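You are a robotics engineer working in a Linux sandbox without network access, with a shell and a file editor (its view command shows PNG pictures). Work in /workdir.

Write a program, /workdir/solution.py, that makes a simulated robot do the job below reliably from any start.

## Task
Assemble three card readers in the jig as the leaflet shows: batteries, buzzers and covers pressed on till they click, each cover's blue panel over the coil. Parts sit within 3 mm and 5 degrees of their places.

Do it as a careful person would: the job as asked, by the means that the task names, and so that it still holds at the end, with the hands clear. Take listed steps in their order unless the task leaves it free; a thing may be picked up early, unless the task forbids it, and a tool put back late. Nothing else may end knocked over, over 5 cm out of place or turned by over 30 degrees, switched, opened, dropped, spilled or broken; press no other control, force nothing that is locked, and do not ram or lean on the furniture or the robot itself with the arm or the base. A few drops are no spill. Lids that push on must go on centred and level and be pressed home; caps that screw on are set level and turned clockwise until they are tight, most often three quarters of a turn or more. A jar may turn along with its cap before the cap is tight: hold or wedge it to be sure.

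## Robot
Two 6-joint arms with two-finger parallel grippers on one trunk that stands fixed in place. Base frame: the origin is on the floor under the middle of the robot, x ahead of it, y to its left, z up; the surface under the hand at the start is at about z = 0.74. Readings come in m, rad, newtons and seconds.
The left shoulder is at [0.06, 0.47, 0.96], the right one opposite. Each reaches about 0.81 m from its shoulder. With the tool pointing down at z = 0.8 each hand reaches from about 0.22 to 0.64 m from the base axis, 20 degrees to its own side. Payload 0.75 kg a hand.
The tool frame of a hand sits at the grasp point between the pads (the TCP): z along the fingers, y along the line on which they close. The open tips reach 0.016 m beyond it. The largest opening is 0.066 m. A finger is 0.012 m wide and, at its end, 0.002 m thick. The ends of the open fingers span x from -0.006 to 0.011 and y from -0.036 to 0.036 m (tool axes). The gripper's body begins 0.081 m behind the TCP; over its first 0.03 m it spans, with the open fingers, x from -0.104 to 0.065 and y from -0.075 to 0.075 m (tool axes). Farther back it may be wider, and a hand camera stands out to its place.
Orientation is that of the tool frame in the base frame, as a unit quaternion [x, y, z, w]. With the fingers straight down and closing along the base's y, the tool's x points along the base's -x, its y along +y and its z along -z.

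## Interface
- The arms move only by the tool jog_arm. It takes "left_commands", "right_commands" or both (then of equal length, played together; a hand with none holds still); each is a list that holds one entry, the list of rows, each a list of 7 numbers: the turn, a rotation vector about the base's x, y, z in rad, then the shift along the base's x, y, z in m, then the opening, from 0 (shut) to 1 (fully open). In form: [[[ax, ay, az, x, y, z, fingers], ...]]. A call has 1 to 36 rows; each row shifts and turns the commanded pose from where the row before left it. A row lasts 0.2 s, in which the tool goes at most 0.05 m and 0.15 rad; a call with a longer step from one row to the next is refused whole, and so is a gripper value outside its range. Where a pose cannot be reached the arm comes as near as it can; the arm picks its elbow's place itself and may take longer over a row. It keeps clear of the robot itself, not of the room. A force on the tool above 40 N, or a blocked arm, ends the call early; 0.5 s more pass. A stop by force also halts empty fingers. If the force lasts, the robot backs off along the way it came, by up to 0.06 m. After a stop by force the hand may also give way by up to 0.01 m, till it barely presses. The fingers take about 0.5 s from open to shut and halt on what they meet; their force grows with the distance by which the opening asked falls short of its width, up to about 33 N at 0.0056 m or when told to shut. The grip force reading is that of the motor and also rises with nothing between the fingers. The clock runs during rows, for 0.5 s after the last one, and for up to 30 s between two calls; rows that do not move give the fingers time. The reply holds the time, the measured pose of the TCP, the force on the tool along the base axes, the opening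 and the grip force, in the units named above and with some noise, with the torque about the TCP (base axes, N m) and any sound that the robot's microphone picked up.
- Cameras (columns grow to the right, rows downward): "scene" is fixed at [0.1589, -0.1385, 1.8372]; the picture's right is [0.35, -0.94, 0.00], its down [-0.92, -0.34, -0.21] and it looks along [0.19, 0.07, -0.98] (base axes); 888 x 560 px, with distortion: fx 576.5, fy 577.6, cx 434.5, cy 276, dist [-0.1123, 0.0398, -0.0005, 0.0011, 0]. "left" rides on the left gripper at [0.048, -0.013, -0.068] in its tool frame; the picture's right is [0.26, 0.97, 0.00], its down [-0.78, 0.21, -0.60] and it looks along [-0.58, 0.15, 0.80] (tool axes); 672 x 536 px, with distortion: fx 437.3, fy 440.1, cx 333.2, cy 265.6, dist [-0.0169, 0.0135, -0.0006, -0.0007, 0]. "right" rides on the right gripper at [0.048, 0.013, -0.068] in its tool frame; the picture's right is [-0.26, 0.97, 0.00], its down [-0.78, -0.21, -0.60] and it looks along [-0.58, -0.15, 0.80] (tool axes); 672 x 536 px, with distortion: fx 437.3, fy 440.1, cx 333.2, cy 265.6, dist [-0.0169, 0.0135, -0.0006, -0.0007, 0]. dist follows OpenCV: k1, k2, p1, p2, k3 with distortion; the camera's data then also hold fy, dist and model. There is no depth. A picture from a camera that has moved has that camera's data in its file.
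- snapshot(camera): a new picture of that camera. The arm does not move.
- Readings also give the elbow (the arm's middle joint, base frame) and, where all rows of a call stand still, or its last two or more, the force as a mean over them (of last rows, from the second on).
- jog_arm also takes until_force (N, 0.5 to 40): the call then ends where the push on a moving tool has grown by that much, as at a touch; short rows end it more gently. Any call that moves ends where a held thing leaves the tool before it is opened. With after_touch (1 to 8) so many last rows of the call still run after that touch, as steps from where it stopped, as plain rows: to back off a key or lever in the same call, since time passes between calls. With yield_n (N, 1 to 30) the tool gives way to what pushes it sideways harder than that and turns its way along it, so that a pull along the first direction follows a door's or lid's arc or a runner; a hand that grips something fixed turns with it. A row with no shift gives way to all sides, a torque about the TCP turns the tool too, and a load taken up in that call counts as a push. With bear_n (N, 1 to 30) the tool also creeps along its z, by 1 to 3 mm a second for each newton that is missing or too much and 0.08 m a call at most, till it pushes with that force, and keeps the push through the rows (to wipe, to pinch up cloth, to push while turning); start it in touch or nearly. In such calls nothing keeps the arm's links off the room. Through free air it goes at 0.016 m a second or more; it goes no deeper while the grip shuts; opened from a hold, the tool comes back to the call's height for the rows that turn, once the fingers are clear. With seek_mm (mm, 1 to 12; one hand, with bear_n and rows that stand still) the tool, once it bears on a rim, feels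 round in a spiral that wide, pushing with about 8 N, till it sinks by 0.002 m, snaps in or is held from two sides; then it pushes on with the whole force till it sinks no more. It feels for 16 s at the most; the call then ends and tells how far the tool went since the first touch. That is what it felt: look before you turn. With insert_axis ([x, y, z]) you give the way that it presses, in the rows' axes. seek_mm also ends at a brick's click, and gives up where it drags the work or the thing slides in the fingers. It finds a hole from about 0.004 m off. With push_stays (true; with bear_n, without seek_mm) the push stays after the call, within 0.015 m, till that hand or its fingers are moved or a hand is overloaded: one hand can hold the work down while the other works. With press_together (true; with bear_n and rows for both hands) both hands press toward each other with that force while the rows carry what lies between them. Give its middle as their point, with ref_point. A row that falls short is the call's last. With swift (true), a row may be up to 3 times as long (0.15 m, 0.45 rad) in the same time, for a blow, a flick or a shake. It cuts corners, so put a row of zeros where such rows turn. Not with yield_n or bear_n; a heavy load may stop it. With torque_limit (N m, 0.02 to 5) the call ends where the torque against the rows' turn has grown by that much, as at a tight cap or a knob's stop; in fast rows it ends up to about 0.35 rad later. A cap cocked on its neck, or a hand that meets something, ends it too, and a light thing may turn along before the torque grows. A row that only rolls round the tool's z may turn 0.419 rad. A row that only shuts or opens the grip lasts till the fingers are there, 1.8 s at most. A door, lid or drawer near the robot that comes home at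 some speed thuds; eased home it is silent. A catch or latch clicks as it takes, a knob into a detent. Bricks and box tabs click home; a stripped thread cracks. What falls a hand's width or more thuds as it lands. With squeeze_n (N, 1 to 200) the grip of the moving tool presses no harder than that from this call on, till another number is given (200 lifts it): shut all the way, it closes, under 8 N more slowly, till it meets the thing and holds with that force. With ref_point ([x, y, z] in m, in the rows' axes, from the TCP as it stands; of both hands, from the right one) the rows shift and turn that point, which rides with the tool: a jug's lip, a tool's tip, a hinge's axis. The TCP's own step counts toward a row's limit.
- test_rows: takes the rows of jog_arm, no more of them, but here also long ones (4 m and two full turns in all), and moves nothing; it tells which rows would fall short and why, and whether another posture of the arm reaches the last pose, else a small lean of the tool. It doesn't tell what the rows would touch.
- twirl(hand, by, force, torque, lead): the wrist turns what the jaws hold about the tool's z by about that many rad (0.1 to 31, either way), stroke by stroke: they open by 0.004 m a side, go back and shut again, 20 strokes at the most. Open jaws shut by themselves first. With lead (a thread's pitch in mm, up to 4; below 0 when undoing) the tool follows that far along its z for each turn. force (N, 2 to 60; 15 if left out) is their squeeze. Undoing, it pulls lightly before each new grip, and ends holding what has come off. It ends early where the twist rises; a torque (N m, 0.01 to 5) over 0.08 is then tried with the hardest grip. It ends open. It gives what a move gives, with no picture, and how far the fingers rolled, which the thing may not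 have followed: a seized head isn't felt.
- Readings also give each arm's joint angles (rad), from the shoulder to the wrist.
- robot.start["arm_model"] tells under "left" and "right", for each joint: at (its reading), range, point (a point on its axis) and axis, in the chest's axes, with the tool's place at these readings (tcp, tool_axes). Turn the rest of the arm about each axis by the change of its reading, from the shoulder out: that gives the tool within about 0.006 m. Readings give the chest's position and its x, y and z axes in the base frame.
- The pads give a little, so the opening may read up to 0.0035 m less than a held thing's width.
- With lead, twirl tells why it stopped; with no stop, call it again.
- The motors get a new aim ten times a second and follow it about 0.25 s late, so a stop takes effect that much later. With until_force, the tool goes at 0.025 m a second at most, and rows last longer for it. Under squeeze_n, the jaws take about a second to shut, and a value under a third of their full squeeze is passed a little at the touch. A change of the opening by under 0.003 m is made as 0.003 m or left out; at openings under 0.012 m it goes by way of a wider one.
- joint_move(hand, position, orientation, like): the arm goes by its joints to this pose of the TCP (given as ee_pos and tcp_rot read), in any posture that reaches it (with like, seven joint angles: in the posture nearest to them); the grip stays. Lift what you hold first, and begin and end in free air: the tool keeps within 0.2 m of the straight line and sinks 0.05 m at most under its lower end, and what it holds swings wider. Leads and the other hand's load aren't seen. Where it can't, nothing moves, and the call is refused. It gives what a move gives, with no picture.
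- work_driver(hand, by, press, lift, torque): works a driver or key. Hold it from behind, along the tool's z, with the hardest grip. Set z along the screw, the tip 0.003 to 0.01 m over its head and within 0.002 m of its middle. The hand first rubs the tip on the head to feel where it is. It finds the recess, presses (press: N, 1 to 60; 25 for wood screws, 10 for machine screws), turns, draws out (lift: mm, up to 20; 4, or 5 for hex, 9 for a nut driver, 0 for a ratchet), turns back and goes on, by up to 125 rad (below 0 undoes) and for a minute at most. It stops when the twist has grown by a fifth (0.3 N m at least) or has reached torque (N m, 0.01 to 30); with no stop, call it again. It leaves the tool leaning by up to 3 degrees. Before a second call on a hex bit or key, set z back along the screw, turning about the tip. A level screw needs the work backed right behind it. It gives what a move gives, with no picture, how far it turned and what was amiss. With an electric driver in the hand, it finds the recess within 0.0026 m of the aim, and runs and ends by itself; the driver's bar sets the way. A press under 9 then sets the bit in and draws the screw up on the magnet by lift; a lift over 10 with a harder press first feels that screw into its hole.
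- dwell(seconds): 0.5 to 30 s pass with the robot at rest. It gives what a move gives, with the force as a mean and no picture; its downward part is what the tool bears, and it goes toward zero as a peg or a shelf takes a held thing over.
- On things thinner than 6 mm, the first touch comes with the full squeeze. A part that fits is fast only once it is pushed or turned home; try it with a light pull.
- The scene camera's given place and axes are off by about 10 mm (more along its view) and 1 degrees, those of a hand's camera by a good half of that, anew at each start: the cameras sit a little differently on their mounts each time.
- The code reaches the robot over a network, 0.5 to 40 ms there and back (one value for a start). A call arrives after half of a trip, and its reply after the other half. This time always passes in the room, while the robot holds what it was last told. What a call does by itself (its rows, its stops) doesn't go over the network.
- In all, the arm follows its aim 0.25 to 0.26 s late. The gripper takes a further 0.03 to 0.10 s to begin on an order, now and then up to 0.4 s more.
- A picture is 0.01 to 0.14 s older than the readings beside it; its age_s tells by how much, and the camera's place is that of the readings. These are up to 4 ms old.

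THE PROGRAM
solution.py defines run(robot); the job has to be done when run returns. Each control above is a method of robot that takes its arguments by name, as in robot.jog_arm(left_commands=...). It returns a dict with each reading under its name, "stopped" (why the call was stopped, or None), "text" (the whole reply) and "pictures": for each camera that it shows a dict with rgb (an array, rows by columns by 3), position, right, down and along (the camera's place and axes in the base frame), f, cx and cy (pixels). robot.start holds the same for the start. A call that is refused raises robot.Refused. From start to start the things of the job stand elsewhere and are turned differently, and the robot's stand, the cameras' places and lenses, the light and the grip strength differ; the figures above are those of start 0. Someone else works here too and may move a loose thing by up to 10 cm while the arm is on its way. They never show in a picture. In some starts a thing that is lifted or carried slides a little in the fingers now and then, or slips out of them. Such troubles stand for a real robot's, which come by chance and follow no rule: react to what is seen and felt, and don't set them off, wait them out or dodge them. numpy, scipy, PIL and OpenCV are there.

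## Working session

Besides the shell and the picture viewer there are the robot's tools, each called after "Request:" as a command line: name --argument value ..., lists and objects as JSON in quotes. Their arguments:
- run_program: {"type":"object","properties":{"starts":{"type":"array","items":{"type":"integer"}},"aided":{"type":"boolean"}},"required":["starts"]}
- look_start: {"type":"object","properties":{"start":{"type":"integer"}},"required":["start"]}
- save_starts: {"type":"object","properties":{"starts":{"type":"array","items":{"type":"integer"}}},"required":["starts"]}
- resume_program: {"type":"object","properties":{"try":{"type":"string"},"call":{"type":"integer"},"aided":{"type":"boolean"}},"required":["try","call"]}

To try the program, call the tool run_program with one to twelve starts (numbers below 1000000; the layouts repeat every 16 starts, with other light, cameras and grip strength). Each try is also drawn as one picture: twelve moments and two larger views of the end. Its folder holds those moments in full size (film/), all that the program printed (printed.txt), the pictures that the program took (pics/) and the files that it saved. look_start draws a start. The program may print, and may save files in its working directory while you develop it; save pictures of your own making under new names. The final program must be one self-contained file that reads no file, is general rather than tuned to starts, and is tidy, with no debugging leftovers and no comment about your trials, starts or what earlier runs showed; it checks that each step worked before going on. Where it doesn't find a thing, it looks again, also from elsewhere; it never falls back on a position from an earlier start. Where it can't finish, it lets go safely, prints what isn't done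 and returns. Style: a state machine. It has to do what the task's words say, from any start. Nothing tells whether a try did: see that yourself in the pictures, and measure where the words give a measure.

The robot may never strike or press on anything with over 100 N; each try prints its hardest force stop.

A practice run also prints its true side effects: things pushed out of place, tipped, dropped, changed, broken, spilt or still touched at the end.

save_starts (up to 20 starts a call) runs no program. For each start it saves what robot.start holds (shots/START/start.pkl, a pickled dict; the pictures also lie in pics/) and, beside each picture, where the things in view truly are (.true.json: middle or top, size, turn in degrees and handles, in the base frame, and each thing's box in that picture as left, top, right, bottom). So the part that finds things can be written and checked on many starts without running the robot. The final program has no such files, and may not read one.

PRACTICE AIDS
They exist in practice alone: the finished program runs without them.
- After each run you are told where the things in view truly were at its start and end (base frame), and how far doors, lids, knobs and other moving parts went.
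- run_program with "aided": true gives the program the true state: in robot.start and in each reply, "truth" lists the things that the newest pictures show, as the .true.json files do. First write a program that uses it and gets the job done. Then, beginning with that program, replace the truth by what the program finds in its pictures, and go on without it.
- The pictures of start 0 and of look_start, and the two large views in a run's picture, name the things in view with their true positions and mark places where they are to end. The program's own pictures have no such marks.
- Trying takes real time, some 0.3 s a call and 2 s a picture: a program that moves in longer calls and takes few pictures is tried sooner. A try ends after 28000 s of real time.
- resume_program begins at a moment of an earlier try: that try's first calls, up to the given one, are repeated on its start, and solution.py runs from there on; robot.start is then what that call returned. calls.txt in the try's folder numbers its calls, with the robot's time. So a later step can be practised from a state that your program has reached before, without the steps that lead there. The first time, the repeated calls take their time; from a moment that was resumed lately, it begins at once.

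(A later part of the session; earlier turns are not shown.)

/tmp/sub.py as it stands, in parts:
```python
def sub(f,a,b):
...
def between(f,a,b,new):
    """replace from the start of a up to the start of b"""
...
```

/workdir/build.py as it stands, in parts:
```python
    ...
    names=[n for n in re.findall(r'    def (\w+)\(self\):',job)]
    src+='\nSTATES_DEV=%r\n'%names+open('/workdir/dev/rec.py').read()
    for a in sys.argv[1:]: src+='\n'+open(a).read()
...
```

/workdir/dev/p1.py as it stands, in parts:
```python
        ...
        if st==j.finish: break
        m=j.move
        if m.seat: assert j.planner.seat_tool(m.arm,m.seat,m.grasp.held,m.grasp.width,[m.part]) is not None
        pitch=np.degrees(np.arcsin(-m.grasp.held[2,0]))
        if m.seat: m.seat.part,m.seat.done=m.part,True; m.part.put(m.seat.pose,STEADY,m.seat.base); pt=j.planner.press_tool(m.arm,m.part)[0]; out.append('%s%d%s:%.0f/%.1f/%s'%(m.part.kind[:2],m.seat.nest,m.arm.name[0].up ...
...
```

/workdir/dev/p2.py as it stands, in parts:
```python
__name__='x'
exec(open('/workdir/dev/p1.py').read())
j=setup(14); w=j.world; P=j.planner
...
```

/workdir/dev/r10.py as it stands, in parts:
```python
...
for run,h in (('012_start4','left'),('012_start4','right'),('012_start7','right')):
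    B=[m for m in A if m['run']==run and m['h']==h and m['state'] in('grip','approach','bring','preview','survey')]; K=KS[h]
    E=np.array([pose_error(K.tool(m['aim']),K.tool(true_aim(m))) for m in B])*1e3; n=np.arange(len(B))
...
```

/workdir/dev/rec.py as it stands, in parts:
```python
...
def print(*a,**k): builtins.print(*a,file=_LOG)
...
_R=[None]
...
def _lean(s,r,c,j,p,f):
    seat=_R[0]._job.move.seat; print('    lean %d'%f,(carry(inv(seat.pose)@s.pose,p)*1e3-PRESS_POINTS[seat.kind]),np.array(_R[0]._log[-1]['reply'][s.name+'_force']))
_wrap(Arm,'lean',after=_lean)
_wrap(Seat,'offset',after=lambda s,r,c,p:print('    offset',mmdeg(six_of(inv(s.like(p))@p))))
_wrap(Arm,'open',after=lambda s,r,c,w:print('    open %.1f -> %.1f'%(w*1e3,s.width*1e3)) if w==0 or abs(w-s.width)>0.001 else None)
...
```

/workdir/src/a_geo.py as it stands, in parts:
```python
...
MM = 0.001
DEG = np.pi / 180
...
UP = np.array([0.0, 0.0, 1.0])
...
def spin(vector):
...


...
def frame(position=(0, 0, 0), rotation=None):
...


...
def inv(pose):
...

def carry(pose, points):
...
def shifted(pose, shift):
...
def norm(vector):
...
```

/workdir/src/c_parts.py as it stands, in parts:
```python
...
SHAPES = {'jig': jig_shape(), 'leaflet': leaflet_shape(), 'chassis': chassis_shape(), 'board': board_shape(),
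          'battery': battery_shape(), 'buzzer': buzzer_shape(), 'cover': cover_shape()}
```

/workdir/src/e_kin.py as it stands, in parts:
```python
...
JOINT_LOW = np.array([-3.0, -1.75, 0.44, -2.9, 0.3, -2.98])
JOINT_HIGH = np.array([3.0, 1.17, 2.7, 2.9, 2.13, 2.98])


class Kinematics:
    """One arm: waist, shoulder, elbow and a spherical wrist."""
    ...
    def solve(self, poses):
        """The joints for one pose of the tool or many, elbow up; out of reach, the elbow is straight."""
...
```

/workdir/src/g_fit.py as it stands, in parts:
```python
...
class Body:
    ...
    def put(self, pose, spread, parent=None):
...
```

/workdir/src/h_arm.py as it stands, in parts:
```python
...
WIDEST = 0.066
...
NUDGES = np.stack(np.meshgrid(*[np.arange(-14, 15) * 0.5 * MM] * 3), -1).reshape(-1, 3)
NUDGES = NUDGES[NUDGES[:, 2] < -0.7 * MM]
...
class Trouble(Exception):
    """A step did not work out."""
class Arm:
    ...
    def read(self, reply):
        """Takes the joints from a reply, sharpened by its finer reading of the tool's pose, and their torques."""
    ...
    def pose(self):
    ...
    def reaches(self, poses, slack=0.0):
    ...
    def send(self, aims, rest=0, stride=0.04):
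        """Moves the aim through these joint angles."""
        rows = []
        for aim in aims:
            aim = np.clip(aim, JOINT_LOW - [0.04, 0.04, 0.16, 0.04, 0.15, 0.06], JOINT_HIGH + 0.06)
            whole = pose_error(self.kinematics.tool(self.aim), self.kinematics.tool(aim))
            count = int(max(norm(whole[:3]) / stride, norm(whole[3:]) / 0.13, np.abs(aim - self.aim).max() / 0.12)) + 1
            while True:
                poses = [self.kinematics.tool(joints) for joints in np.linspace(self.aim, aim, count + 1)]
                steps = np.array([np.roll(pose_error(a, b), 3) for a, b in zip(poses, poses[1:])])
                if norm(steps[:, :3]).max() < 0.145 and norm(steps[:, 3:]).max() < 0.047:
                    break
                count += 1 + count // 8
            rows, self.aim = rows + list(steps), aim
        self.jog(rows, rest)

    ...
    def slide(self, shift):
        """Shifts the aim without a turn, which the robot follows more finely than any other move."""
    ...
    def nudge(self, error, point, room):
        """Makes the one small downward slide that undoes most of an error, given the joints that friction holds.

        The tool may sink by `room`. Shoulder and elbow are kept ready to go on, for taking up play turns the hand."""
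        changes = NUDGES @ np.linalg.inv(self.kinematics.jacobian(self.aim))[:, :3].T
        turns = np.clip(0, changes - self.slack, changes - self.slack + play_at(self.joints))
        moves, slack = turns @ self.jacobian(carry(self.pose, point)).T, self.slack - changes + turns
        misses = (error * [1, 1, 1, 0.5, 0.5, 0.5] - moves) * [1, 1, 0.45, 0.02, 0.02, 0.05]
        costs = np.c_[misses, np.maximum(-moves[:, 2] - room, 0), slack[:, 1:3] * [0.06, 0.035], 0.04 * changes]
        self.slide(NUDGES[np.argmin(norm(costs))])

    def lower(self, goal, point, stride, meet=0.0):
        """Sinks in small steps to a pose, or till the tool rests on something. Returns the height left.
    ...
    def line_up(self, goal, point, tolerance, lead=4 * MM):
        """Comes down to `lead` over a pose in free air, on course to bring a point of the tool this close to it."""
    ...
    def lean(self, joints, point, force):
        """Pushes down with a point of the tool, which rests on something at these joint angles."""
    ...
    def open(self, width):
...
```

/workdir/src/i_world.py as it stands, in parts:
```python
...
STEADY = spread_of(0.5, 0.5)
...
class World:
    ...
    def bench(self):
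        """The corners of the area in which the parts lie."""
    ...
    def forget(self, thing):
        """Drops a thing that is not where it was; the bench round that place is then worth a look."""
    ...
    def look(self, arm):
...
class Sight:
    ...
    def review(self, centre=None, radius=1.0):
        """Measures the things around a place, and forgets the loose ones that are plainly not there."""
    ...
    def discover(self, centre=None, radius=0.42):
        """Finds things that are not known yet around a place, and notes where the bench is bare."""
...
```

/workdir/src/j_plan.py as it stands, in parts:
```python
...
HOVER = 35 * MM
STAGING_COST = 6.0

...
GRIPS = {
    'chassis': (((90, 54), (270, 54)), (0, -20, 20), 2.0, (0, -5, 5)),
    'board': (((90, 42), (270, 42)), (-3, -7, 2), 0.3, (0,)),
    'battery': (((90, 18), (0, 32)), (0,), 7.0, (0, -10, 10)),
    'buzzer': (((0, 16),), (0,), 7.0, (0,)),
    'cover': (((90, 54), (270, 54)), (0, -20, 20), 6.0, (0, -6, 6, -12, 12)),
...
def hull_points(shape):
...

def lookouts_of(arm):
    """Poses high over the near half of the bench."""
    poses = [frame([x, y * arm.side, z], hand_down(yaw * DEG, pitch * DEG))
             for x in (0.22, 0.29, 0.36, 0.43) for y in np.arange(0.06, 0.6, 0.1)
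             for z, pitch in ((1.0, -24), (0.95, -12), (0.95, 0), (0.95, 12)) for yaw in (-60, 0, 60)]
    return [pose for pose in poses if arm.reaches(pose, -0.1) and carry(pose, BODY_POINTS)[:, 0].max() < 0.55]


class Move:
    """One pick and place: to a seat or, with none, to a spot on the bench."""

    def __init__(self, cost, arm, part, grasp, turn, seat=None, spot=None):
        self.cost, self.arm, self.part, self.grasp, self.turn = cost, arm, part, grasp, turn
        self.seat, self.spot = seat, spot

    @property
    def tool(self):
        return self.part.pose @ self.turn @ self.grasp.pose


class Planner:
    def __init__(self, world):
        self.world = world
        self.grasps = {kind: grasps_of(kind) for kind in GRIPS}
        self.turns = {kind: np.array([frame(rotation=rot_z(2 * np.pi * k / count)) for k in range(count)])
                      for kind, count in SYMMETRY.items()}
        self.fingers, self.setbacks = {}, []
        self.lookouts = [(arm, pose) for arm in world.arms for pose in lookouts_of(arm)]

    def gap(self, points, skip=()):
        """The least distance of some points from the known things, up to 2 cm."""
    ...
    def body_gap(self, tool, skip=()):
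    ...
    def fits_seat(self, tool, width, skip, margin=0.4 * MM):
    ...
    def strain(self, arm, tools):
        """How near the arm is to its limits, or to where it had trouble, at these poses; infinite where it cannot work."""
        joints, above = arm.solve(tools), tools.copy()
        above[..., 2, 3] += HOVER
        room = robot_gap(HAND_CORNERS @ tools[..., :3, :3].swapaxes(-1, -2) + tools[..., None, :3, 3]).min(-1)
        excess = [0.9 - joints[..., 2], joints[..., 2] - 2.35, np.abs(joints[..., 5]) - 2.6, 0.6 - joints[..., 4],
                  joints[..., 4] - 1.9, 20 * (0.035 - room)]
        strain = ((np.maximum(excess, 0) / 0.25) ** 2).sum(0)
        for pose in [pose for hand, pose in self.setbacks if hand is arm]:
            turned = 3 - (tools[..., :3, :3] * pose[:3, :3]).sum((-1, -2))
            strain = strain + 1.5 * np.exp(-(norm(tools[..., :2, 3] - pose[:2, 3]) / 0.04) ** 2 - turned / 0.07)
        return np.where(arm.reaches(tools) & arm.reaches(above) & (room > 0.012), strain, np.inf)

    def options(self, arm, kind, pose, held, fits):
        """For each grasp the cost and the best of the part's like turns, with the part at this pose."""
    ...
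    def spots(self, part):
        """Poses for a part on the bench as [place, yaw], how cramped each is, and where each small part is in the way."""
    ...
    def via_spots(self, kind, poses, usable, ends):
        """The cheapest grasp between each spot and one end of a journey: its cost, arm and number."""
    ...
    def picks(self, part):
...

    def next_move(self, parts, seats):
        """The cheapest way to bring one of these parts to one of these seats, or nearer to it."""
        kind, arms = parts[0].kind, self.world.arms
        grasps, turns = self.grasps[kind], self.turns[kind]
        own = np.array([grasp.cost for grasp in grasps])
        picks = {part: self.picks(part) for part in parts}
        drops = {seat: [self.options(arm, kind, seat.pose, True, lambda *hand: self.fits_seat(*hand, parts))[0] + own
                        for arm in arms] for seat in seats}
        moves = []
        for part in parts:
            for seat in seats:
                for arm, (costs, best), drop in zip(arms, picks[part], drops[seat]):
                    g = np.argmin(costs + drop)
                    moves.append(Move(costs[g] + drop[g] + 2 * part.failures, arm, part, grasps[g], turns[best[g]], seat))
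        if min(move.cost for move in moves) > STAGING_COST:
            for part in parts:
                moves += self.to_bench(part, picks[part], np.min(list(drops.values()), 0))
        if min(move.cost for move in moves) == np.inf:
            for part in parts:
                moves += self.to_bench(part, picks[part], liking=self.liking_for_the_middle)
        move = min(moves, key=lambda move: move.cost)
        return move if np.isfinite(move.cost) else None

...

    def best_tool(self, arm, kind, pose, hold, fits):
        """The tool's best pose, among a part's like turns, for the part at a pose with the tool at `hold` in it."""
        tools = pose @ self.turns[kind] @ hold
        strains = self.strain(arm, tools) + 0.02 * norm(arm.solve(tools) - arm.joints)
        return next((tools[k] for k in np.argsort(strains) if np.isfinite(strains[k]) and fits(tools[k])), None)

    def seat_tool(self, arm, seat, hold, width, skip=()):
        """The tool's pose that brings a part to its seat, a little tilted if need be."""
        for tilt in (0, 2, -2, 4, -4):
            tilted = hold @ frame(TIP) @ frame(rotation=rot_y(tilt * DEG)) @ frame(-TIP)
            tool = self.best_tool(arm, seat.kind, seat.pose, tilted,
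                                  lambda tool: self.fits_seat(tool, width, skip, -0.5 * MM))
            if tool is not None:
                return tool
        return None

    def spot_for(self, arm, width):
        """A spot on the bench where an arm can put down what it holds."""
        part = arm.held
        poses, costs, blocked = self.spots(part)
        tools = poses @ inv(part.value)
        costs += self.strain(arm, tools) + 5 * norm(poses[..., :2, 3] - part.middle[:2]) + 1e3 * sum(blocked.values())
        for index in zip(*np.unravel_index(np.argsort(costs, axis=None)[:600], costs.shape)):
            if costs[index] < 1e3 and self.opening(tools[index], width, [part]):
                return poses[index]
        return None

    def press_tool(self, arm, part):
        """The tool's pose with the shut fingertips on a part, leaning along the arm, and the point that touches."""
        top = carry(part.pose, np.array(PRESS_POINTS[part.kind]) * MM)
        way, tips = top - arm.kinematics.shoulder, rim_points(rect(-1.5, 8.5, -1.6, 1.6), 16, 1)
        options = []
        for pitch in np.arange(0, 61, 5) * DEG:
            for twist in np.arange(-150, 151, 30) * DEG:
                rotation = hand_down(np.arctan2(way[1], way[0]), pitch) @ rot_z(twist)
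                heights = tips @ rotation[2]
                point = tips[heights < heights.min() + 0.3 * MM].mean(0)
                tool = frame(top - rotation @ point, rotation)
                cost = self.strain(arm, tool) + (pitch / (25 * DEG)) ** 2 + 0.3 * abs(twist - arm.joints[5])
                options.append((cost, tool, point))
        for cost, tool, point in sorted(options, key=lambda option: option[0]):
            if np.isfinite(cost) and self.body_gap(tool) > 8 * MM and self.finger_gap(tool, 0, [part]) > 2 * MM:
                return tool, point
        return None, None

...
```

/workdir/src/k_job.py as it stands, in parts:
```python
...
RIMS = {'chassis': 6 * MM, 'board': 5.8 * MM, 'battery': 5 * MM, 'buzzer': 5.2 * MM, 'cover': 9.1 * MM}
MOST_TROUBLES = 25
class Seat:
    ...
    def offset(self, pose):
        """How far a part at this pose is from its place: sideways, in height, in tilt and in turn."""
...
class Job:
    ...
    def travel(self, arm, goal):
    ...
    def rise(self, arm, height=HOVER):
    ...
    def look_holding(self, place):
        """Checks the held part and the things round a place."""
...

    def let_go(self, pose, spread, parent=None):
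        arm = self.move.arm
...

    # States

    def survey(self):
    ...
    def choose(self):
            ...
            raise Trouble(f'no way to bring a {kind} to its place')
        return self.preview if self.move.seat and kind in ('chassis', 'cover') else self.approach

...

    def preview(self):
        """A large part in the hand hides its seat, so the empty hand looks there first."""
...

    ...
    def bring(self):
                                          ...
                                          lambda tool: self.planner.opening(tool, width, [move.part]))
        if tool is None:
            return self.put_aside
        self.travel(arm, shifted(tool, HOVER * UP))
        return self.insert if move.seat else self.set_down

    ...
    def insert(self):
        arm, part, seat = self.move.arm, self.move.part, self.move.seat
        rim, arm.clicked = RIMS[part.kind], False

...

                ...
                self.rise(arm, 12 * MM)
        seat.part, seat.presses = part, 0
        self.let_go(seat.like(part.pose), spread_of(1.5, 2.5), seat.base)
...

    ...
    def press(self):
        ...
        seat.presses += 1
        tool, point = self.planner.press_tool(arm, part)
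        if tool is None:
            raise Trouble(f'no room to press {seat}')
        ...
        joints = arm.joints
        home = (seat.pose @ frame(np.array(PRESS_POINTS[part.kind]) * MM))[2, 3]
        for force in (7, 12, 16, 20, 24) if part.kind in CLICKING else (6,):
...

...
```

```bash
cd /workdir && cat > /tmp/ed.py <<'EOF'
exec(open('/workdir/dev/sub.py').read())
K='src/k_job.py'; P='src/j_plan.py'; A='src/h_arm.py'
sub('src/e_kin.py',"JOINT_HIGH = np.array([3.0, 1.17,","JOINT_HIGH = np.array([3.0, 1.195,")
sub('src/e_kin.py',"""2.13, 2.98])
""","""2.13, 2.98])
AIM_LOW = np.array([-3.04, -1.79, 0.28, -2.94, 0.15, -3.04])
AIM_HIGH = np.array([3.04, 1.218, 2.76, 2.96, 2.19, 3.04])
""")
sub(A,"np.clip(aim, JOINT_LOW - [0.04, 0.04, 0.16, 0.04, 0.15, 0.06], JOINT_HIGH + 0.06)","np.clip(aim, AIM_LOW, AIM_HIGH)")
sub(A,"""        self.slide(NUDGES[np.argmin(norm(costs))])""","""        barred = ((self.aim + changes < AIM_LOW) | (self.aim + changes > AIM_HIGH)).any(1)
        if barred.all():
            raise Trouble(f'the {self.name} arm cannot sink any further')
        self.slide(NUDGES[np.argmin(norm(costs) + barred)])""")
between(P,"        excess = [0.9","        strain = (",'''        excess = [3 * (joints[..., 1] - 1.1), 0.9 - joints[..., 2], joints[..., 2] - 2.35, 0.6 - joints[..., 4],
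                  joints[..., 4] - 1.9, np.abs(joints[..., 5]) - 2.6, 20 * (0.035 - room)]
''')
sub(P,"def lookouts_of(arm):",'''def tilts_of(kind):
    """Level and slightly tilted poses in which a part can be let go in its seat, each with its cost."""
    tilts = [(0.0, np.eye(4))]
    for turn in np.array([[2, 0, 0], [4, 0, 0], [0, 3, 0], [0, 6, 0]]) * DEG:
        lift = np.abs(turn) @ SHAPES[kind].high[[1, 0, 2]]
        if lift < 2.3 * MM:
            tilts += [(1.5 + 0.8 * (lift / MM) ** 2, frame(lift * UP, spin(way * turn))) for way in (1, -1)]
    return sorted(tilts, key=lambda tilt: tilt[0])


def lookouts_of(arm):''')
sub(P,"        self.fingers, self.setbacks","        self.tilts = {kind: tilts_of(kind) for kind in GRIPS}\n        self.fingers, self.setbacks")
sub(P,'''    def next_move(self, parts, seats):''','''    def drops(self, seat, parts):
        """For each arm and each grasp the cost of putting a part into a seat."""
        own = np.array([grasp.cost for grasp in self.grasps[seat.kind]])
        costs = np.full((len(self.world.arms), len(own)), np.inf)
        for cost, tilt in self.tilts[seat.kind]:
            if costs.min() > 2 * cost:
                costs = np.minimum(costs, [cost + own + self.options(
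                    arm, seat.kind, seat.pose @ tilt, True, lambda *hand: self.fits_seat(*hand, parts))[0]
                    for arm in self.world.arms])
        return costs

    def next_move(self, parts, seats):''')
between(P,"        own = np.array([grasp.cost for grasp in grasps])\n        picks = {part","        moves = []",'''        picks = {part: self.picks(part) for part in parts}
        drops = {seat: self.drops(seat, parts) for seat in seats}
''')
sub(P,"""        move = min(moves, key=lambda move: move.cost)
""","""        if min(move.cost for move in moves) > DRAGGING_COST:
            for part in parts:
                if np.min([costs for costs, _ in picks[part]]) > STAGING_COST:
                    moves += self.drags(part)
        move = min(moves, key=lambda move: move.cost)
""")
sub(P,"STAGING_COST = 6.0","STAGING_COST, DRAGGING_COST = 6.0, 25.0")
sub(P,"    def best_tool(self",'''    def drags(self, part):
        """A move that drags a part over the bench to where it is easier to grip; a list of one move or none."""
        poses, total, blocked = self.spots(part)
        shifts = (poses[..., :3, 3] - part.pose[:3, 3]) * [1, 1, 0]
        usable = (poses[..., :3, 0] @ part.pose[:3, 0] > np.cos(8 * DEG)) & (np.abs(norm(shifts) - 0.065) < 0.035)
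        own = np.array([grasp.cost for grasp in self.grasps[part.kind]])
        total += self.via_spots(part.kind, poses, usable, [own, own])[..., 0] + 20 * norm(shifts)
        total[~usable | (sum(blocked.values()) > 0)] = np.inf
        hull, tools = carry(part.pose, hull_points(part.shape)), [self.press_tool(arm, part)[0] for arm in self.world.arms]
        for index in zip(*np.unravel_index(np.argsort(total, axis=None)[:np.isfinite(total).sum()], total.shape)):
            way = np.linspace(0, shifts[index], 5)[1:]
            if self.gap(np.vstack(hull + way[:, None]), [part]) < min(5 * MM, self.gap(hull, [part])):
                continue
            for arm, tool in zip(self.world.arms, tools):
                if tool is not None and all(np.isfinite(self.strain(arm, shifted(tool, shift)))
                                            and self.body_gap(shifted(tool, shift)) > 6 * MM for shift in way):
                    return [Move(DRAGGING_COST + total[index], arm, part, spot=poses[index])]
        return []

    def best_tool(self''')
sub(P,'''    """One pick and place: to a seat or, with none, to a spot on the bench."""

    def __init__(self, cost, arm, part, grasp, turn, seat=None, spot=None):''','''    """Takes a part to a seat or, with none, to a spot on the bench; with no grasp, by dragging it."""

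    def __init__(self, cost, arm, part, grasp=None, turn=None, seat=None, spot=None):''')
between(P,"        for tilt in (0, 2, -2","    def spot_for",'''        best, least = None, np.inf
        for cost, tilt in self.tilts[seat.kind]:
            tool = None if cost > least else self.best_tool(arm, seat.kind, seat.pose @ tilt, hold,
                                                            lambda tool: self.fits_seat(tool, width, skip, -0.4 * MM))
            if tool is not None and cost + self.strain(arm, tool) < least:
                best, least = tool, cost + self.strain(arm, tool)
        return best

''')
sub(P,"cost = self.strain(arm, tool) + (pitch / (25 * DEG)) ** 2 + 0.3 * abs(twist - arm.joints[5])","cost = 2 * self.strain(arm, tool) + (pitch / (25 * DEG)) ** 2 + 0.3 * abs(twist - arm.joints[5])")
sub(K,"""        return self.preview if self.move.seat""","""        if self.move.grasp is None:
            return self.drag
        return self.preview if self.move.seat""")
between(K,"        rim, arm.clicked = RIMS","        seat.part, seat.presses = part, 0",'''        rim, arm.clicked, lie = RIMS[part.kind], False, self.move.lie

        def goal(height):
            return shifted(seat.pose @ lie @ inv(part.value), height * UP)

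        for _ in range(2):
            for tolerance, lead in ((1.5 * MM, 6.5 * MM), (0.6 * MM, 4 * MM)):
                self.look_holding(seat.pose)
                if not arm.reaches(goal(0), 0.015) or not self.planner.fits_seat(goal(0), self.move.grasp.width, (), -MM):
                    self.troubles += 0.25
                    return self.bring
                arm.line_up(goal(rim), part.value[:3, 3], tolerance, lead)
            if arm.lower(goal(-1.5 * MM), part.value[:3, 3], 2 * MM, rim + 1.5 * MM) < rim - 0.5 * MM:
                break
            self.look_holding(seat.pose)
            if seat.offset(part.pose)[1] - lie[2, 3] < rim - 2 * MM:
                break
            seat.misses += 1
            if seat.misses % 2:
                self.rise(arm, 12 * MM)
''')
sub(K,"""        if tool is None:
            return self.put_aside
        self.travel(arm, shifted(tool, HOVER * UP))
""","""        if tool is None or self.troubles >= MOST_TROUBLES:
            return self.put_aside
        move.lie = move.seat and inv(move.seat.pose) @ tool @ move.part.value
        self.travel(arm, shifted(tool, HOVER * UP))
""")
sub(P,"        self.seat, self.spot = seat, spot","        self.seat, self.spot, self.lie = seat, spot, None")
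between(K,"        tool, point = self.planner.press_tool(arm, part)\n        if tool is None:","        home = (seat",'''        point = self.touch(arm, part)
        joints = arm.joints
''')
sub(K,"    # States\n",'''    def touch(self, arm, part):
        """Sets the shut fingertips on top of a part. Returns the point of the tool that touches."""
        tool, point = self.planner.press_tool(arm, part)
        if tool is None:
            raise Trouble(f'no room to press on the {part.kind}')
        arm.grip = 0.0
        self.travel(arm, shifted(tool, 20 * MM * UP))
        arm.open(0)
        arm.line_up(tool, point, MM, 5 * MM)
        arm.lower(shifted(tool, -5 * MM * UP), point, 2 * MM, 5 * MM)
        return point

    # States
''')
sub(K,"    def preview(self):",'''    def drag(self):
        arm, part = self.move.arm, self.move.part
        arm.grip, expected = 1.0, part.middle
        self.troubles += 1
        self.travel(arm, shifted(self.planner.press_tool(arm, part)[0], HOVER * UP))
        if part not in self.world.look(arm).review(expected, 0.1).seen:
            return self.choose
        point = self.touch(arm, part)
        start, shift = arm.pose, (self.move.spot[:3, 3] - part.pose[:3, 3]) * [1, 1, 0]
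        for share in np.linspace(0, 1, 6):
            arm.lean(arm.solve(shifted(start, share * shift)), point, 3)
        self.world.forget(part)
        self.rise(arm)
        arm.open(WIDEST)
        self.world.look(arm).discover(expected, 0.15)
        return self.choose

    def preview(self):''')
sub('build.py',"'preview'","'drag','preview'") if "'preview'" in open('build.py').read() else print(open('build.py').read())
sub('dev/p1.py',"        m=j.move\n","        m=j.move\n        if m.grasp is None: m.part.put(m.spot,STEADY); out.append('[DRAG %.2f,%.2f %.1f]'%(*m.spot[:2,3],m.cost)); continue\n")
sub('dev/rec.py',"seat=_R[0]._job.move.seat; print(","seat=_R[0]._job.move.seat\n    if not seat: return print('    drag',carry(s.pose,p)*1e3,np.array(_R[0]._log[-1]['reply'][s.name+'_force']))\n    print(")
EOF
python3 /tmp/ed.py; export OMP_NUM_THREADS=1 OPENBLAS_NUM_THREADS=1; (python3 dev/p1.py 14 6 3 > /tmp/a.txt & python3 dev/p1.py 11 12 8 > /tmp/b.txt; wait); cat /tmp/a.txt /tmp/b.txt
```

```text
import glob,sys,re
src=''.join(open(f).read() for f in sorted(glob.glob('/workdir/src/*.py')))
if 'final' not in sys.argv:
    job=src[src.index('    # States'):]
    names=[n for n in re.findall(r'    def (\w+)\(self\):',job)]
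    src+='\nSTATES_DEV=%r\n'%names+open('/workdir/dev/rec.py').read()
    for a in sys.argv[1:]: src+='\n'+open(a).read()
open('/workdir/solution.py','w').write(src)
compile(src,'s','exec'); print('built',len(src.splitlines()),'lines')

14 jig [ 0.562 -0.092] 25s ch0L:-40/4.0/35 [ch L 25 0.41,-0.08] ch2R:5/0.0/10 [ch L 20 0.41,-0.08] ch1R:-20/0.3/20 bo1R:-40/2.0/20 [bo L -15 0.40,-0.05] bo2R:-10/0.1/10 [bo L -15 0.40,-0.05] bo0R:45/8.9/35 ba2R:0/0.0/0 ba1R:-15/0.3/15 ba0L:-35/2.0/25 bu2R:0/0.3/0 bu1R:-10/0.4/10 bu0R:-25/0.9/25 co2R:5/0.0/5 co1R:-20/0.3/20 [DRAG 0.63,-0.37 26.9] co0R:35/6.8/35
6 jig [ 0.461 -0.092] 22s ch0L:-20/0.4/15 [ch L 5 0.30,-0.03] ch1R:0/0.0/0 [ch L -10 0.30,-0.03] ch2R:0/0.0/10 bo1R:15/0.3/5 bo0L:20/1.6/20 [bo L 0 0.32,-0.03] bo2R:0/0.0/10 ba1R:0/0.0/0 ba2R:0/0.0/0 ba0R:-10/0.2/15 bu1R:0/0.3/0 bu2R:-5/0.3/0 bu0R:10/0.4/10 co1R:0/0.0/0 co2R:0/0.0/0 co0R:15/2.9/15
3 jig [0.509 0.007] 19s ch0L:-5/0.0/10 ch1L:20/3.8/25 [ch L -10 0.32,-0.05] ch2R:-10/0.1/10 bo0L:-10/0.1/10 bo1L:35/2.6/25 [bo L 0 0.32,-0.03] bo2R:-15/0.2/10 ba2R:-5/0.0/5 ba0L:-10/0.2/0 ba1R:-25/0.9/20 bu0L:0/0.3/0 bu2R:0/0.3/0 bu1L:-20/0.6/20 co2R:-10/0.1/10 co1R:-35/1.1/25 [co R -10 0.35,-0.04] co0L:-5/0.0/5
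11 jig [ 0.561 -0.141] 28s ch0R:45/7.8/25 [ch L 45 0.40,-0.17] ch2R:0/0.0/0 [ch L 45 0.40,-0.17] ch1R:-10/0.1/10 bo2R:-15/0.2/5 [bo L -25 0.41,-0.09] bo1R:-15/0.2/15 [bo L -30 0.42,-0.09] bo0R:-35/1.1/25 ba2R:0/0.0/0 ba1R:-30/0.7/5 [ba L 20 0.38,-0.08] ba0R:-25/0.7/20 bu1R:0/0.3/0 bu2R:0/0.3/0 bu0R:-15/0.5/15 co2R:0/0.0/0 co1R:-10/0.1/10 co0R:-30/0.8/25
12 jig [ 0.461 -0.092] 23s ch0L:-15/0.6/15 [ch L 0 0.41,0.13] ch1R:-35/1.2/0 [ch L 0 0.41,0.13] ch2R:-35/1.5/0 bo1R:15/0.3/0 bo0L:20/1.6/20 [bo L 5 0.29,-0.07] bo2R:0/0.0/0 ba1R:0/0.0/0 ba2R:0/0.0/0 ba0L:10/0.1/10 bu1R:0/0.3/0 bu2R:0/0.3/0 bu0R:-5/0.3/5 co1R:0/0.0/0 co2R:0/0.0/0 co0R:10/5.3/15
8 jig [0.46  0.059] 20s ch0L:0/0.0/0 ch1L:0/0.0/10 ch2L:-35/3.0/25 bo0L:5/0.0/10 bo1L:5/0.6/10 [bo L -5 0.32,0.09] bo2R:-15/0.2/10 ba2R:-5/0.0/5 ba0L:10/0.4/0 ba1L:20/0.8/0 bu2R:0/0.3/0 bu0L:-15/0.5/0 bu1R:-20/0.6/20 co2R:-10/0.1/10 co1R:-40/3.2/25 [co R 0 0.30,-0.04] co0L:0/0.0/0
```

```bash
cd /workdir && python3 build.py
```

```text
built 2209 lines
```

Request:
run_program --starts '[14,11,7,3,6,12,15,10]' --aided true

```text
start 14: the program ran to its end; ended at 1241 s after 1026 calls; force stops 0; side effects: none; picture: runs/015_start14/film.png
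truly, at the start (base frame, m): reader chassis middle [0.537, 0.119, 0.749], turned -80.0 degrees; reader board middle [0.413, 0.228, 0.756], turned -93.0 degrees; reader chassis middle [0.555, 0.223, 0.749], turned -115.0 degrees; reader board middle [0.413, 0.15, 0.756], turned -88.0 degrees; reader chassis middle [0.536, 0.383, 0.749], turned 37.0 degrees; reader board middle [0.415, 0.071, 0.756], turned -89.0 degrees; battery pack middle [0.448, -0.211, 0.747], turned -89.0 degrees; buzzer middle [0.338, -0.044, 0.747], turned -162.0 degrees; reader cover middle [0.581, -0.294, 0.75], turned -77.0 degrees; battery pack middle [0.362, -0.113, 0.747], turned 86.0 degrees; buzzer middle [0.343, -0.303, 0.747], turned 6.0 degrees; reader cover middle [0.713, -0.346, 0.75], turned -163.0 degrees; battery pack middle [0.458, -0.052, 0.747], turned 47.0 degrees; buzzer middle [0.409, -0.251, 0.747], turned -144.0 degrees; reader cover middle [0.5, -0.52, 0.75], turned 18.0 degrees; leaflet middle [0.729, -0.058, 0.887], turned -91.0 degrees
truly, at the end (base frame, m): reader chassis middle [0.557, -0.001, 0.766], turned -90.0 degrees; reader board middle [0.579, 0.0, 0.774], turned -90.0 degrees; reader chassis middle [0.557, -0.18, 0.766], turned -90.0 degrees; reader chassis middle [0.557, -0.091, 0.766], turned -90.0 degrees; reader board middle [0.579, -0.091, 0.774], turned -90.0 degrees; battery pack middle [0.527, -0.078, 0.774], turned 91.0 degrees; reader cover middle [0.557, -0.18, 0.777], turned -90.0 degrees; reader cover middle [0.557, -0.001, 0.777], turned -90.0 degrees; battery pack middle [0.527, 0.012, 0.774], turned 90.0 degrees; reader cover middle [0.557, -0.091, 0.777], turned -90.0 degrees
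All three card readers are assembled.
END t=1241 calls=1026 cpu=130

start 11: the program ran to its end; ended at 1341 s after 1137 calls; force stops 0; side effects: none; picture: runs/015_start11/film.png
truly, at the start (base frame, m): reader chassis middle [0.466, 0.288, 0.749], turned 17.0 degrees; reader board middle [0.413, 0.18, 0.756], turned -97.0 degrees; reader chassis middle [0.637, 0.138, 0.749], turned -105.0 degrees; reader board middle [0.413, 0.1, 0.756], turned -88.0 degrees; reader chassis middle [0.332, 0.205, 0.749], turned 6.0 degrees; reader board middle [0.413, 0.022, 0.756], turned -86.0 degrees; battery pack middle [0.526, 0.097, 0.747], turned 91.0 degrees; buzzer middle [0.452, -0.149, 0.747], turned -117.0 degrees; reader cover middle [0.383, -0.365, 0.75], turned 155.0 degrees; battery pack middle [0.346, -0.101, 0.747], turned 94.0 degrees; buzzer middle [0.537, -0.339, 0.747], turned 36.0 degrees; reader cover middle [0.396, -0.546, 0.75], turned -176.0 degrees; battery pack middle [0.482, 0.045, 0.747], turned 34.0 degrees; buzzer middle [0.534, -0.566, 0.747], turned -38.0 degrees; reader cover middle [0.501, -0.427, 0.75], turned 16.0 degrees; leaflet middle [0.732, -0.14, 0.887], turned -90.0 degrees
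truly, at the end (base frame, m): reader chassis middle [0.557, -0.23, 0.766], turned -90.0 degrees; reader chassis middle [0.557, -0.141, 0.766], turned -90.0 degrees; reader chassis middle [0.557, -0.051, 0.766], turned -90.0 degrees; battery pack middle [0.527, -0.038, 0.774], turned 90.0 degrees; reader cover middle [0.557, -0.141, 0.777], turned -90.0 degrees; reader cover middle [0.557, -0.051, 0.777], turned -90.0 degrees; reader cover middle [0.557, -0.23, 0.777], turned -90.0 degrees
set_down: the chassis left the fingers
grip: the chassis is not under the hand
inspect: the battery of reader 1 does not sit in its place
All three card readers are assembled.
END t=1341 calls=1137 cpu=154

start 7: the program ran to its end; ended at 760 s after 546 calls; force stops 0; side effects: none; picture: runs/015_start7/film.png
truly, at the start (base frame, m): reader chassis middle [0.512, 0.063, 0.749], turned 76.0 degrees; reader board middle [0.36, 0.18, 0.756], turned -90.0 degrees; reader chassis middle [0.493, 0.196, 0.749], turned -167.0 degrees; reader board middle [0.363, 0.1, 0.756], turned -88.0 degrees; reader chassis middle [0.612, 0.252, 0.749], turned 39.0 degrees; reader board middle [0.363, 0.022, 0.756], turned -86.0 degrees; battery pack middle [0.337, -0.133, 0.747], turned 150.0 degrees; buzzer middle [0.385, -0.131, 0.747], turned 159.0 degrees; reader cover middle [0.433, -0.347, 0.75], turned -121.0 degrees; battery pack middle [0.329, -0.065, 0.747], turned -107.0 degrees; buzzer middle [0.489, -0.446, 0.747], turned -66.0 degrees; reader cover middle [0.374, -0.564, 0.75], turned -89.0 degrees; battery pack middle [0.636, -0.398, 0.747], turned 71.0 degrees; buzzer middle [0.325, -0.288, 0.747], turned -74.0 degrees; reader cover middle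 [0.499, -0.561, 0.75], turned 180.0 degrees; leaflet middle [0.672, -0.104, 0.887], turned -87.0 degrees
truly, at the end (base frame, m): reader chassis middle [0.509, -0.05, 0.766], turned -90.0 degrees; reader board middle [0.53, -0.23, 0.774], turned -90.0 degrees; reader chassis middle [0.508, -0.14, 0.766], turned -90.0 degrees; reader board middle [0.531, -0.05, 0.774], turned -90.0 degrees; reader chassis middle [0.507, -0.23, 0.766], turned -90.0 degrees; reader board middle [0.531, -0.14, 0.774], turned -90.0 degrees; battery pack middle [0.477, -0.218, 0.774], turned 90.0 degrees; buzzer middle [0.385, -0.131, 0.747], turned 159.0 degrees; reader cover middle [0.433, -0.347, 0.75], turned -121.0 degrees; battery pack middle [0.478, -0.127, 0.774], turned -90.0 degrees; buzzer middle [0.489, -0.446, 0.747], turned -66.0 degrees; reader cover middle [0.374, -0.564, 0.75], turned -89.0 degrees; battery pack middle [0.636, -0.398, 0.747], turned 71.0 degrees; buzzer middle [0.325, -0.288, 0.747], turned -74.0 degrees; reader cover middle [0.499, -0.561, 0.75], turned 180.0 degrees
choose: no way to bring a battery to its place
choose: no way to bring a battery to its place
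choose: no way to bring a battery to its place
choose: no way to bring a battery to its place
choose: no way to bring a battery to its place
choose: no way to bring a battery to its place
Not done: the battery of reader 1, the buzzer of reader 1, the buzzer of reader 2, the buzzer of reader 3, the
END t=760 calls=546 cpu=152

start 3: the program ran to its end; ended at 1088 s after 900 calls; force stops 0; side effects: none; picture: runs/015_start3/film.png
truly, at the start (base frame, m): reader chassis middle [0.478, 0.229, 0.749], turned -115.0 degrees; reader board middle [0.363, 0.328, 0.756], turned -93.0 degrees; reader chassis middle [0.656, 0.354, 0.749], turned 111.0 degrees; reader board middle [0.361, 0.253, 0.756], turned -91.0 degrees; reader chassis middle [0.489, 0.448, 0.749], turned 119.0 degrees; reader board middle [0.36, 0.166, 0.756], turned -89.0 degrees; battery pack middle [0.292, -0.146, 0.747], turned 101.0 degrees; buzzer middle [0.351, 0.036, 0.747], turned -84.0 degrees; reader cover middle [0.399, -0.167, 0.75], turned 76.0 degrees; battery pack middle [0.39, -0.029, 0.747], turned -112.0 degrees; buzzer middle [0.376, 0.082, 0.747], turned -61.0 degrees; reader cover middle [0.639, -0.299, 0.75], turned 2.0 degrees; battery pack middle [0.372, -0.25, 0.747], turned -86.0 degrees; buzzer middle [0.417, -0.349, 0.747], turned -63.0 degrees; reader cover middle [0.478, -0.454, 0.75], turned 109.0 degrees; leaflet middle [0.666, 0.025, 0.887], turned -89.0 degrees
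truly, at the end (base frame, m): reader chassis middle [0.507, 0.009, 0.766], turned -90.0 degrees; reader chassis middle [0.507, 0.101, 0.766], turned -90.0 degrees; reader cover middle [0.507, -0.081, 0.777], turned -90.0 degrees; reader cover middle [0.507, 0.101, 0.777], turned -90.0 degrees; reader cover middle [0.507, 0.009, 0.777], turned -90.0 degrees; untested board middle [0.41, -0.796, 0.777], turned -90.0 degrees; untested board middle [0.306, -0.87, 0.777], turned -90.0 degrees
All three card readers are assembled.
END t=1088 calls=900 cpu=113

start 6: the program ran to its end; ended at 1020 s after 914 calls; force stops 0; side effects: none; picture: runs/015_start6/film.png
truly, at the start (base frame, m): reader chassis middle [0.47, 0.144, 0.749], turned 55.0 degrees; reader board middle [0.313, 0.228, 0.756], turned -93.0 degrees; reader chassis middle [0.299, 0.351, 0.749], turned 164.0 degrees; reader board middle [0.313, 0.15, 0.756], turned -88.0 degrees; reader chassis middle [0.421, 0.303, 0.749], turned -7.0 degrees; reader board middle [0.313, 0.072, 0.756], turned -86.0 degrees; battery pack middle [0.321, -0.085, 0.747], turned -140.0 degrees; buzzer middle [0.392, -0.394, 0.747], turned -101.0 degrees; reader cover middle [0.339, -0.336, 0.75], turned -92.0 degrees; battery pack middle [0.341, -0.469, 0.747], turned -46.0 degrees; buzzer middle [0.59, -0.37, 0.747], turned -172.0 degrees; reader cover middle [0.46, -0.385, 0.75], turned -8.0 degrees; battery pack middle [0.31, -0.224, 0.747], turned -135.0 degrees; buzzer middle [0.26, -0.118, 0.747], turned -178.0 degrees; reader cover middle [0.442, -0.571, 0.75], turned 33.0 degrees; leaflet middle [0.611, -0.088, 0.887], turned -90.0 degrees
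truly, at the end (base frame, m): reader chassis middle [0.457, -0.091, 0.766], turned -90.0 degrees; reader board middle [0.479, -0.181, 0.774], turned -90.0 degrees; reader chassis middle [0.457, -0.18, 0.766], turned -90.0 degrees; reader chassis middle [0.457, -0.001, 0.766], turned -90.0 degrees; battery pack middle [0.427, -0.078, 0.774], turned -90.0 degrees; reader cover middle [0.457, -0.001, 0.777], turned -90.0 degrees; reader cover middle [0.457, -0.091, 0.777], turned -90.0 degrees; buzzer middle [0.425, -0.193, 0.773], turned 150.0 degrees; reader cover middle [0.457, -0.18, 0.777], turned -90.0 degrees
All three card readers are assembled.
END t=1020 calls=914 cpu=122

start 12: the program ran to its end; ended at 1045 s after 869 calls; force stops 4, the hardest at 47 N; side effects: none; picture: runs/015_start12/film.png
truly, at the start (base frame, m): reader chassis middle [0.465, 0.137, 0.749], turned 43.0 degrees; reader board middle [0.313, 0.228, 0.756], turned -93.0 degrees; reader chassis middle [0.54, 0.307, 0.749], turned 64.0 degrees; reader board middle [0.313, 0.15, 0.756], turned -88.0 degrees; reader chassis middle [0.376, 0.33, 0.749], turned -56.0 degrees; reader board middle [0.313, 0.072, 0.756], turned -86.0 degrees; battery pack middle [0.349, -0.029, 0.747], turned 157.0 degrees; buzzer middle [0.41, -0.304, 0.747], turned -168.0 degrees; reader cover middle [0.439, -0.565, 0.75], turned -96.0 degrees; battery pack middle [0.248, -0.005, 0.747], turned -172.0 degrees; buzzer middle [0.34, -0.079, 0.747], turned -11.0 degrees; reader cover middle [0.328, -0.446, 0.75], turned -70.0 degrees; battery pack middle [0.332, -0.154, 0.747], turned 169.0 degrees; buzzer middle [0.493, -0.305, 0.747], turned -164.0 degrees; reader cover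 middle [0.605, -0.489, 0.75], turned 98.0 degrees; leaflet middle [0.632, -0.09, 0.887], turned -90.0 degrees
truly, at the end (base frame, m): reader chassis middle [0.457, -0.181, 0.766], turned -90.0 degrees; reader board middle [0.48, -0.18, 0.774], turned -91.0 degrees; reader chassis middle [0.457, -0.091, 0.766], turned -90.0 degrees; reader board middle [0.479, -0.001, 0.774], turned -90.0 degrees; reader chassis middle [0.457, -0.001, 0.766], turned -90.0 degrees; reader board middle [0.48, -0.091, 0.774], turned -90.0 degrees; battery pack middle [0.427, -0.078, 0.774], turned 90.0 degrees; buzzer middle [0.425, -0.193, 0.773], turned -155.0 degrees; reader cover middle [0.457, -0.091, 0.777], turned -90.0 degrees; battery pack middle [0.427, 0.012, 0.774], turned -90.0 degrees; buzzer middle [0.425, -0.103, 0.773], turned -14.0 degrees; reader cover middle [0.457, -0.181, 0.777], turned -90.0 degrees; battery pack middle [0.427, -0.168, 0.774], turned 90.0 degrees; buzzer middle [0.425, -0.013, 0.773], turned -26.0 degrees; reader cover middle [0.457, -0.001, 0.777], turned -90.0 degrees
approach: the right arm was stopped: stopped in row 32 (right hand): the force on the tool passed its limit at
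approach: the right arm was stopped: stopped in row 5 (right hand): the force on the tool passed its limit at 
approach: the right arm was stopped: stopped in row 5 (right hand): the force on the tool passed its limit at 
approach: the right arm was stopped: stopped in row 5 (right hand): the force on the tool passed its limit at 
All three card readers are assembled.
END t=1045 calls=869 cpu=133

start 15: the program ran to its end; ended at 1125 s after 944 calls; force stops 0; side effects: none; picture: runs/015_start15/film.png
truly, at the start (base frame, m): reader chassis middle [0.514, 0.18, 0.749], turned 104.0 degrees; reader board middle [0.36, 0.277, 0.756], turned -93.0 degrees; reader chassis middle [0.519, 0.274, 0.749], turned -96.0 degrees; reader board middle [0.363, 0.2, 0.756], turned -88.0 degrees; reader chassis middle [0.543, 0.414, 0.749], turned 21.0 degrees; reader board middle [0.363, 0.122, 0.756], turned -86.0 degrees; battery pack middle [0.375, -0.17, 0.747], turned 162.0 degrees; buzzer middle [0.348, 0.004, 0.747], turned 120.0 degrees; reader cover middle [0.342, -0.254, 0.75], turned -119.0 degrees; battery pack middle [0.287, 0.153, 0.747], turned -76.0 degrees; buzzer middle [0.348, -0.108, 0.747], turned -73.0 degrees; reader cover middle [0.626, -0.353, 0.75], turned -48.0 degrees; battery pack middle [0.293, 0.009, 0.747], turned -143.0 degrees; buzzer middle [0.405, -0.075, 0.747], turned -105.0 degrees; reader cover middle [0.431, -0.393, 0.75], turned 43.0 degrees; leaflet middle [0.673, -0.041, 0.887], turned -88.0 degrees
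truly, at the end (base frame, m): reader chassis middle [0.507, -0.131, 0.766], turned -90.0 degrees; reader chassis middle [0.507, -0.041, 0.766], turned -90.0 degrees; reader cover middle [0.507, 0.051, 0.777], turned -90.0 degrees; reader cover middle [0.507, -0.041, 0.777], turned -90.0 degrees; reader cover middle [0.507, -0.131, 0.777], turned -90.0 degrees; untested board middle [0.306, -0.846, 0.777], turned -90.0 degrees; untested board middle [0.41, -0.846, 0.777], turned -90.0 degrees
insert: the buzzer has turned in the fingers
All three card readers are assembled.
END t=1124 calls=944 cpu=129

start 10: the program ran to its end; ended at 1075 s after 906 calls; force stops 0; side effects: none; picture: runs/015_start10/film.png
truly, at the start (base frame, m): reader chassis middle [0.433, 0.235, 0.749], turned 80.0 degrees; reader board middle [0.313, 0.326, 0.756], turned -93.0 degrees; reader chassis middle [0.571, 0.305, 0.749], turned -94.0 degrees; reader board middle [0.313, 0.25, 0.756], turned -88.0 degrees; reader chassis middle [0.515, 0.422, 0.749], turned -44.0 degrees; reader board middle [0.313, 0.172, 0.756], turned -86.0 degrees; battery pack middle [0.358, -0.19, 0.747], turned 128.0 degrees; buzzer middle [0.497, -0.17, 0.747], turned -103.0 degrees; reader cover middle [0.362, -0.342, 0.75], turned 134.0 degrees; battery pack middle [0.318, -0.006, 0.747], turned 43.0 degrees; buzzer middle [0.231, -0.056, 0.747], turned -126.0 degrees; reader cover middle [0.534, -0.273, 0.75], turned 47.0 degrees; battery pack middle [0.304, 0.082, 0.747], turned 18.0 degrees; buzzer middle [0.257, -0.303, 0.747], turned -28.0 degrees; reader cover middle [0.439, -0.455, 0.75], turned -100.0 degrees; leaflet middle [0.627, 0.028, 0.887], turned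 -93.0 degrees
truly, at the end (base frame, m): reader chassis middle [0.457, 0.009, 0.766], turned -90.0 degrees; reader chassis middle [0.457, -0.081, 0.766], turned -90.0 degrees; reader chassis middle [0.458, 0.101, 0.766], turned -90.0 degrees; reader cover middle [0.457, 0.009, 0.777], turned -90.0 degrees; reader cover middle [0.457, -0.081, 0.777], turned -90.0 degrees; reader cover middle [0.458, 0.101, 0.777], turned -90.0 degrees; untested board middle [0.256, -0.796, 0.777], turned -90.0 degrees; untested board middle [0.36, -0.796, 0.777], turned -90.0 degrees
All three card readers are assembled.
END t=1074 calls=906 cpu=116
```

```bash
cd /workdir; ./pl 015_start12 | grep -n -B8 -A8 "stopped in row" | cut -c1-190 | head -90; ./pl 015_start7 | grep -n -m1 -B6 -A30 "no way" | cut -c1-170
```

```text
493- #716 None ['heard: snap']
494- lean 16 [-0.9 0.5 0.1] [1.4 2.3 19.1]
495- line [0.3 -0.4 0.7 0.0 -0.2 0.0]
496-[#717 816s] PREVIEW 
497- unseen #719 batt(438,-160)
498- unseen #719 buzz(437,-185)
499- look #719 r: jig q0.81 s1, cove q0.97 s1, boar q0.91 s2
500-[#719 826s] APPROACH right cove(621,-480) pitch 0 -> nest 2 cost 0.0
501: #720 stopped in row 32 (right hand): the force on the tool passed its limit at 47 N (the readings are from after the stop); the commanded pose is now the measured one ['stopped in row 3
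502:approach: the right arm was stopped: stopped in row 32 (right hand): the force on the tool passed its limit at 47 N (the readings are from after the stop); the commanded pose is now the 
503-[#720 834s] RECOVER 
504- look #723 r: cove q0.96 s1
505-[#723 835s] PREVIEW 
506- look #725 r: jig q0.73 s1, chas q0.73 s1, boar q0.78 s1, batt q1.00 s0, buzz q0.84 s0
507-[#725 843s] APPROACH right cove(342,-440) pitch -5 -> nest 2 cost 0.0
508- look #727 r: cove q1.00 s1
509-[#727 846s] GRIP 
510- lower 6 h-0.4 [0.1 0.2 0.4 -0.2 0.8 -0.1]
--
537- lean 7 [1.6 -0.2 1.0] [3.6 2.6 12.1]
538- lean 12 [1.8 -0.3 0.8] [2.0 1.9 18.1]
539- #778 None ['heard: snap']
540- lean 16 [1.8 0.1 -0.1] [7.2 4.1 19.9]
541- line [1.1 0.7 -1.5 -0.1 -0.1 0.1]
542-[#779 892s] PREVIEW 
543- look #781 r: jig q0.80 s1, chas q0.54 s1, boar q0.91 s2, batt q0.82 s5, buzz q0.85 s0
544-[#781 900s] APPROACH right cove(620,-480) pitch -10 -> nest 0 cost 3.9
545: #783 stopped in row 5 (right hand): the force on the tool passed its limit at 40 N (the readings are from after the stop); the commanded pose is now the measured one ['stopped in row 5 
546:approach: the right arm was stopped: stopped in row 5 (right hand): the force on the tool passed its limit at 40 N (the readings are from after the stop); the commanded pose is now the m
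547-[#783 910s] RECOVER 
548- look #786 r: cove q1.00 s0
549-[#786 912s] PREVIEW 
550- look #788 r: jig q0.80 s0, chas q0.55 s0, boar q0.91 s1, batt q0.92 s2, buzz q0.84 s0
551-[#788 922s] APPROACH right cove(620,-480) pitch -10 -> nest 0 cost 4.3
552: #790 stopped in row 5 (right hand): the force on the tool passed its limit at 41 N (the readings are from after the stop); the commanded pose is now the measured one ['stopped in row 5 
553:approach: the right arm was stopped: stopped in row 5 (right hand): the force on the tool passed its limit at 41 N (the readings are from after the stop); the commanded pose is now the m
554-[#790 932s] RECOVER 
555- look #793 r: cove q0.99 s0
556-[#793 934s] PREVIEW 
557- look #795 r: jig q0.78 s0, chas q0.56 s0, boar q0.92 s1, batt q0.89 s1, buzz q0.86 s0
558-[#795 944s] APPROACH right cove(620,-480) pitch -10 -> nest 0 cost 4.8
559: #797 stopped in row 5 (right hand): the force on the tool passed its limit at 40 N (the readings are from after the stop); the commanded pose is now the measured one ['stopped in row 5 
560:approach: the right arm was stopped: stopped in row 5 (right hand): the force on the tool passed its limit at 40 N (the readings are from after the stop); the commanded pose is now the m
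561-[#797 954s] RECOVER 
562- look #800 r: cove q1.00 s0
563-[#800 956s] PREVIEW 
564- look #802 r: jig q0.74 s0, chas q0.75 s0, cove q0.99 s0, boar q0.83 s2, batt q1.00 s6, buzz q0.85 s1
565-[#802 963s] APPROACH right cove(620,-480) pitch 10 -> nest 0 cost 5.2
566- look #805 r: cove q1.00 s0
567-[#805 974s] GRIP 
568- lower 5 h-0.5 [-0.3 -0.4 0.5 -0.0 -0.3 -0.3]
334- lower 6 h5.3 [-0.9 -0.5 -5.4 -0.7 0.9 -0.5]
335- lean 7 [-0.3 0.5 1.5] [-0.8 -1.3 13.9]
336- #488 None ['heard: snap']
337- lean 12 [0.0 -0.1 0.4] [0.3 1.0 17.3]
338- line [-0.6 -0.2 0.1 -0.0 0.1 -0.0]
339- look #492 l: 
340:choose: no way to bring a battery to its place
341-[#492 606s] RECOVER 
342- look #494 l: 
343-choose: no way to bring a battery to its place
344-[#494 610s] RECOVER 
345- unseen #496 batt(636,-402)
346- unseen #496 buzz(487,-449)
347- look #496 l: jig q0.76 s1, chas q0.70 s0, chas q0.63 s0, chas q0.64 s2, boar q0.82 s0, boar q0.80 s0, boar q0.72 s0, batt q0.97 s0, batt q0.93 s1, cove q1.00 s1
348-choose: no way to bring a battery to its place
349-[#496 615s] RECOVER 
350- look #498 l: 
351-choose: no way to bring a battery to its place
352-[#498 623s] RECOVER 
353- look #501 r: jig q0.55 s3, cove q0.98 s1, cove q1.00 s1, batt q0.89 s1, buzz q0.77 s0, buzz q0.97 s0
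354-choose: no way to bring a battery to its place
355-[#501 630s] RECOVER 
356- look #503 r: jig q0.64 s1, cove q1.00 s0, cove q1.00 s0, cove q1.00 s0, buzz q0.92 s0
357-choose: no way to bring a battery to its place
358-[#503 635s] RECOVER 
359- look #505 r: cove q1.00 s1, buzz q0.97 s0
360-choose: no way to bring a battery to its place
361-[#505 640s] RECOVER 
362- unseen #507 buzz(384,-134)
363- look #507 r: leaf q1.00 s4, jig q0.75 s1, chas q0.74 s0, chas q0.74 s0, chas q0.66 s2, boar q0.92 s0, boar q0.80 s1, boar q0.93 s0, batt q0.98 s0, batt q1.00 s0
364-choose: no way to bring a battery to its place
365-[#507 646s] RECOVER 
366- look #509 r: jig q0.76 s0, chas q0.75 s2, chas q0.79 s0, boar q0.90 s1, boar q0.90 s1, batt q1.00 s0, batt q0.98 s0, cove q1.00 s0, cove q1.00 s0, batt q0.91 s0, buz
367-choose: no way to bring a battery to its place
368-[#509 653s] RECOVER 
369- unseen #512 jig(507,-143)
370- look #512 l: 
```

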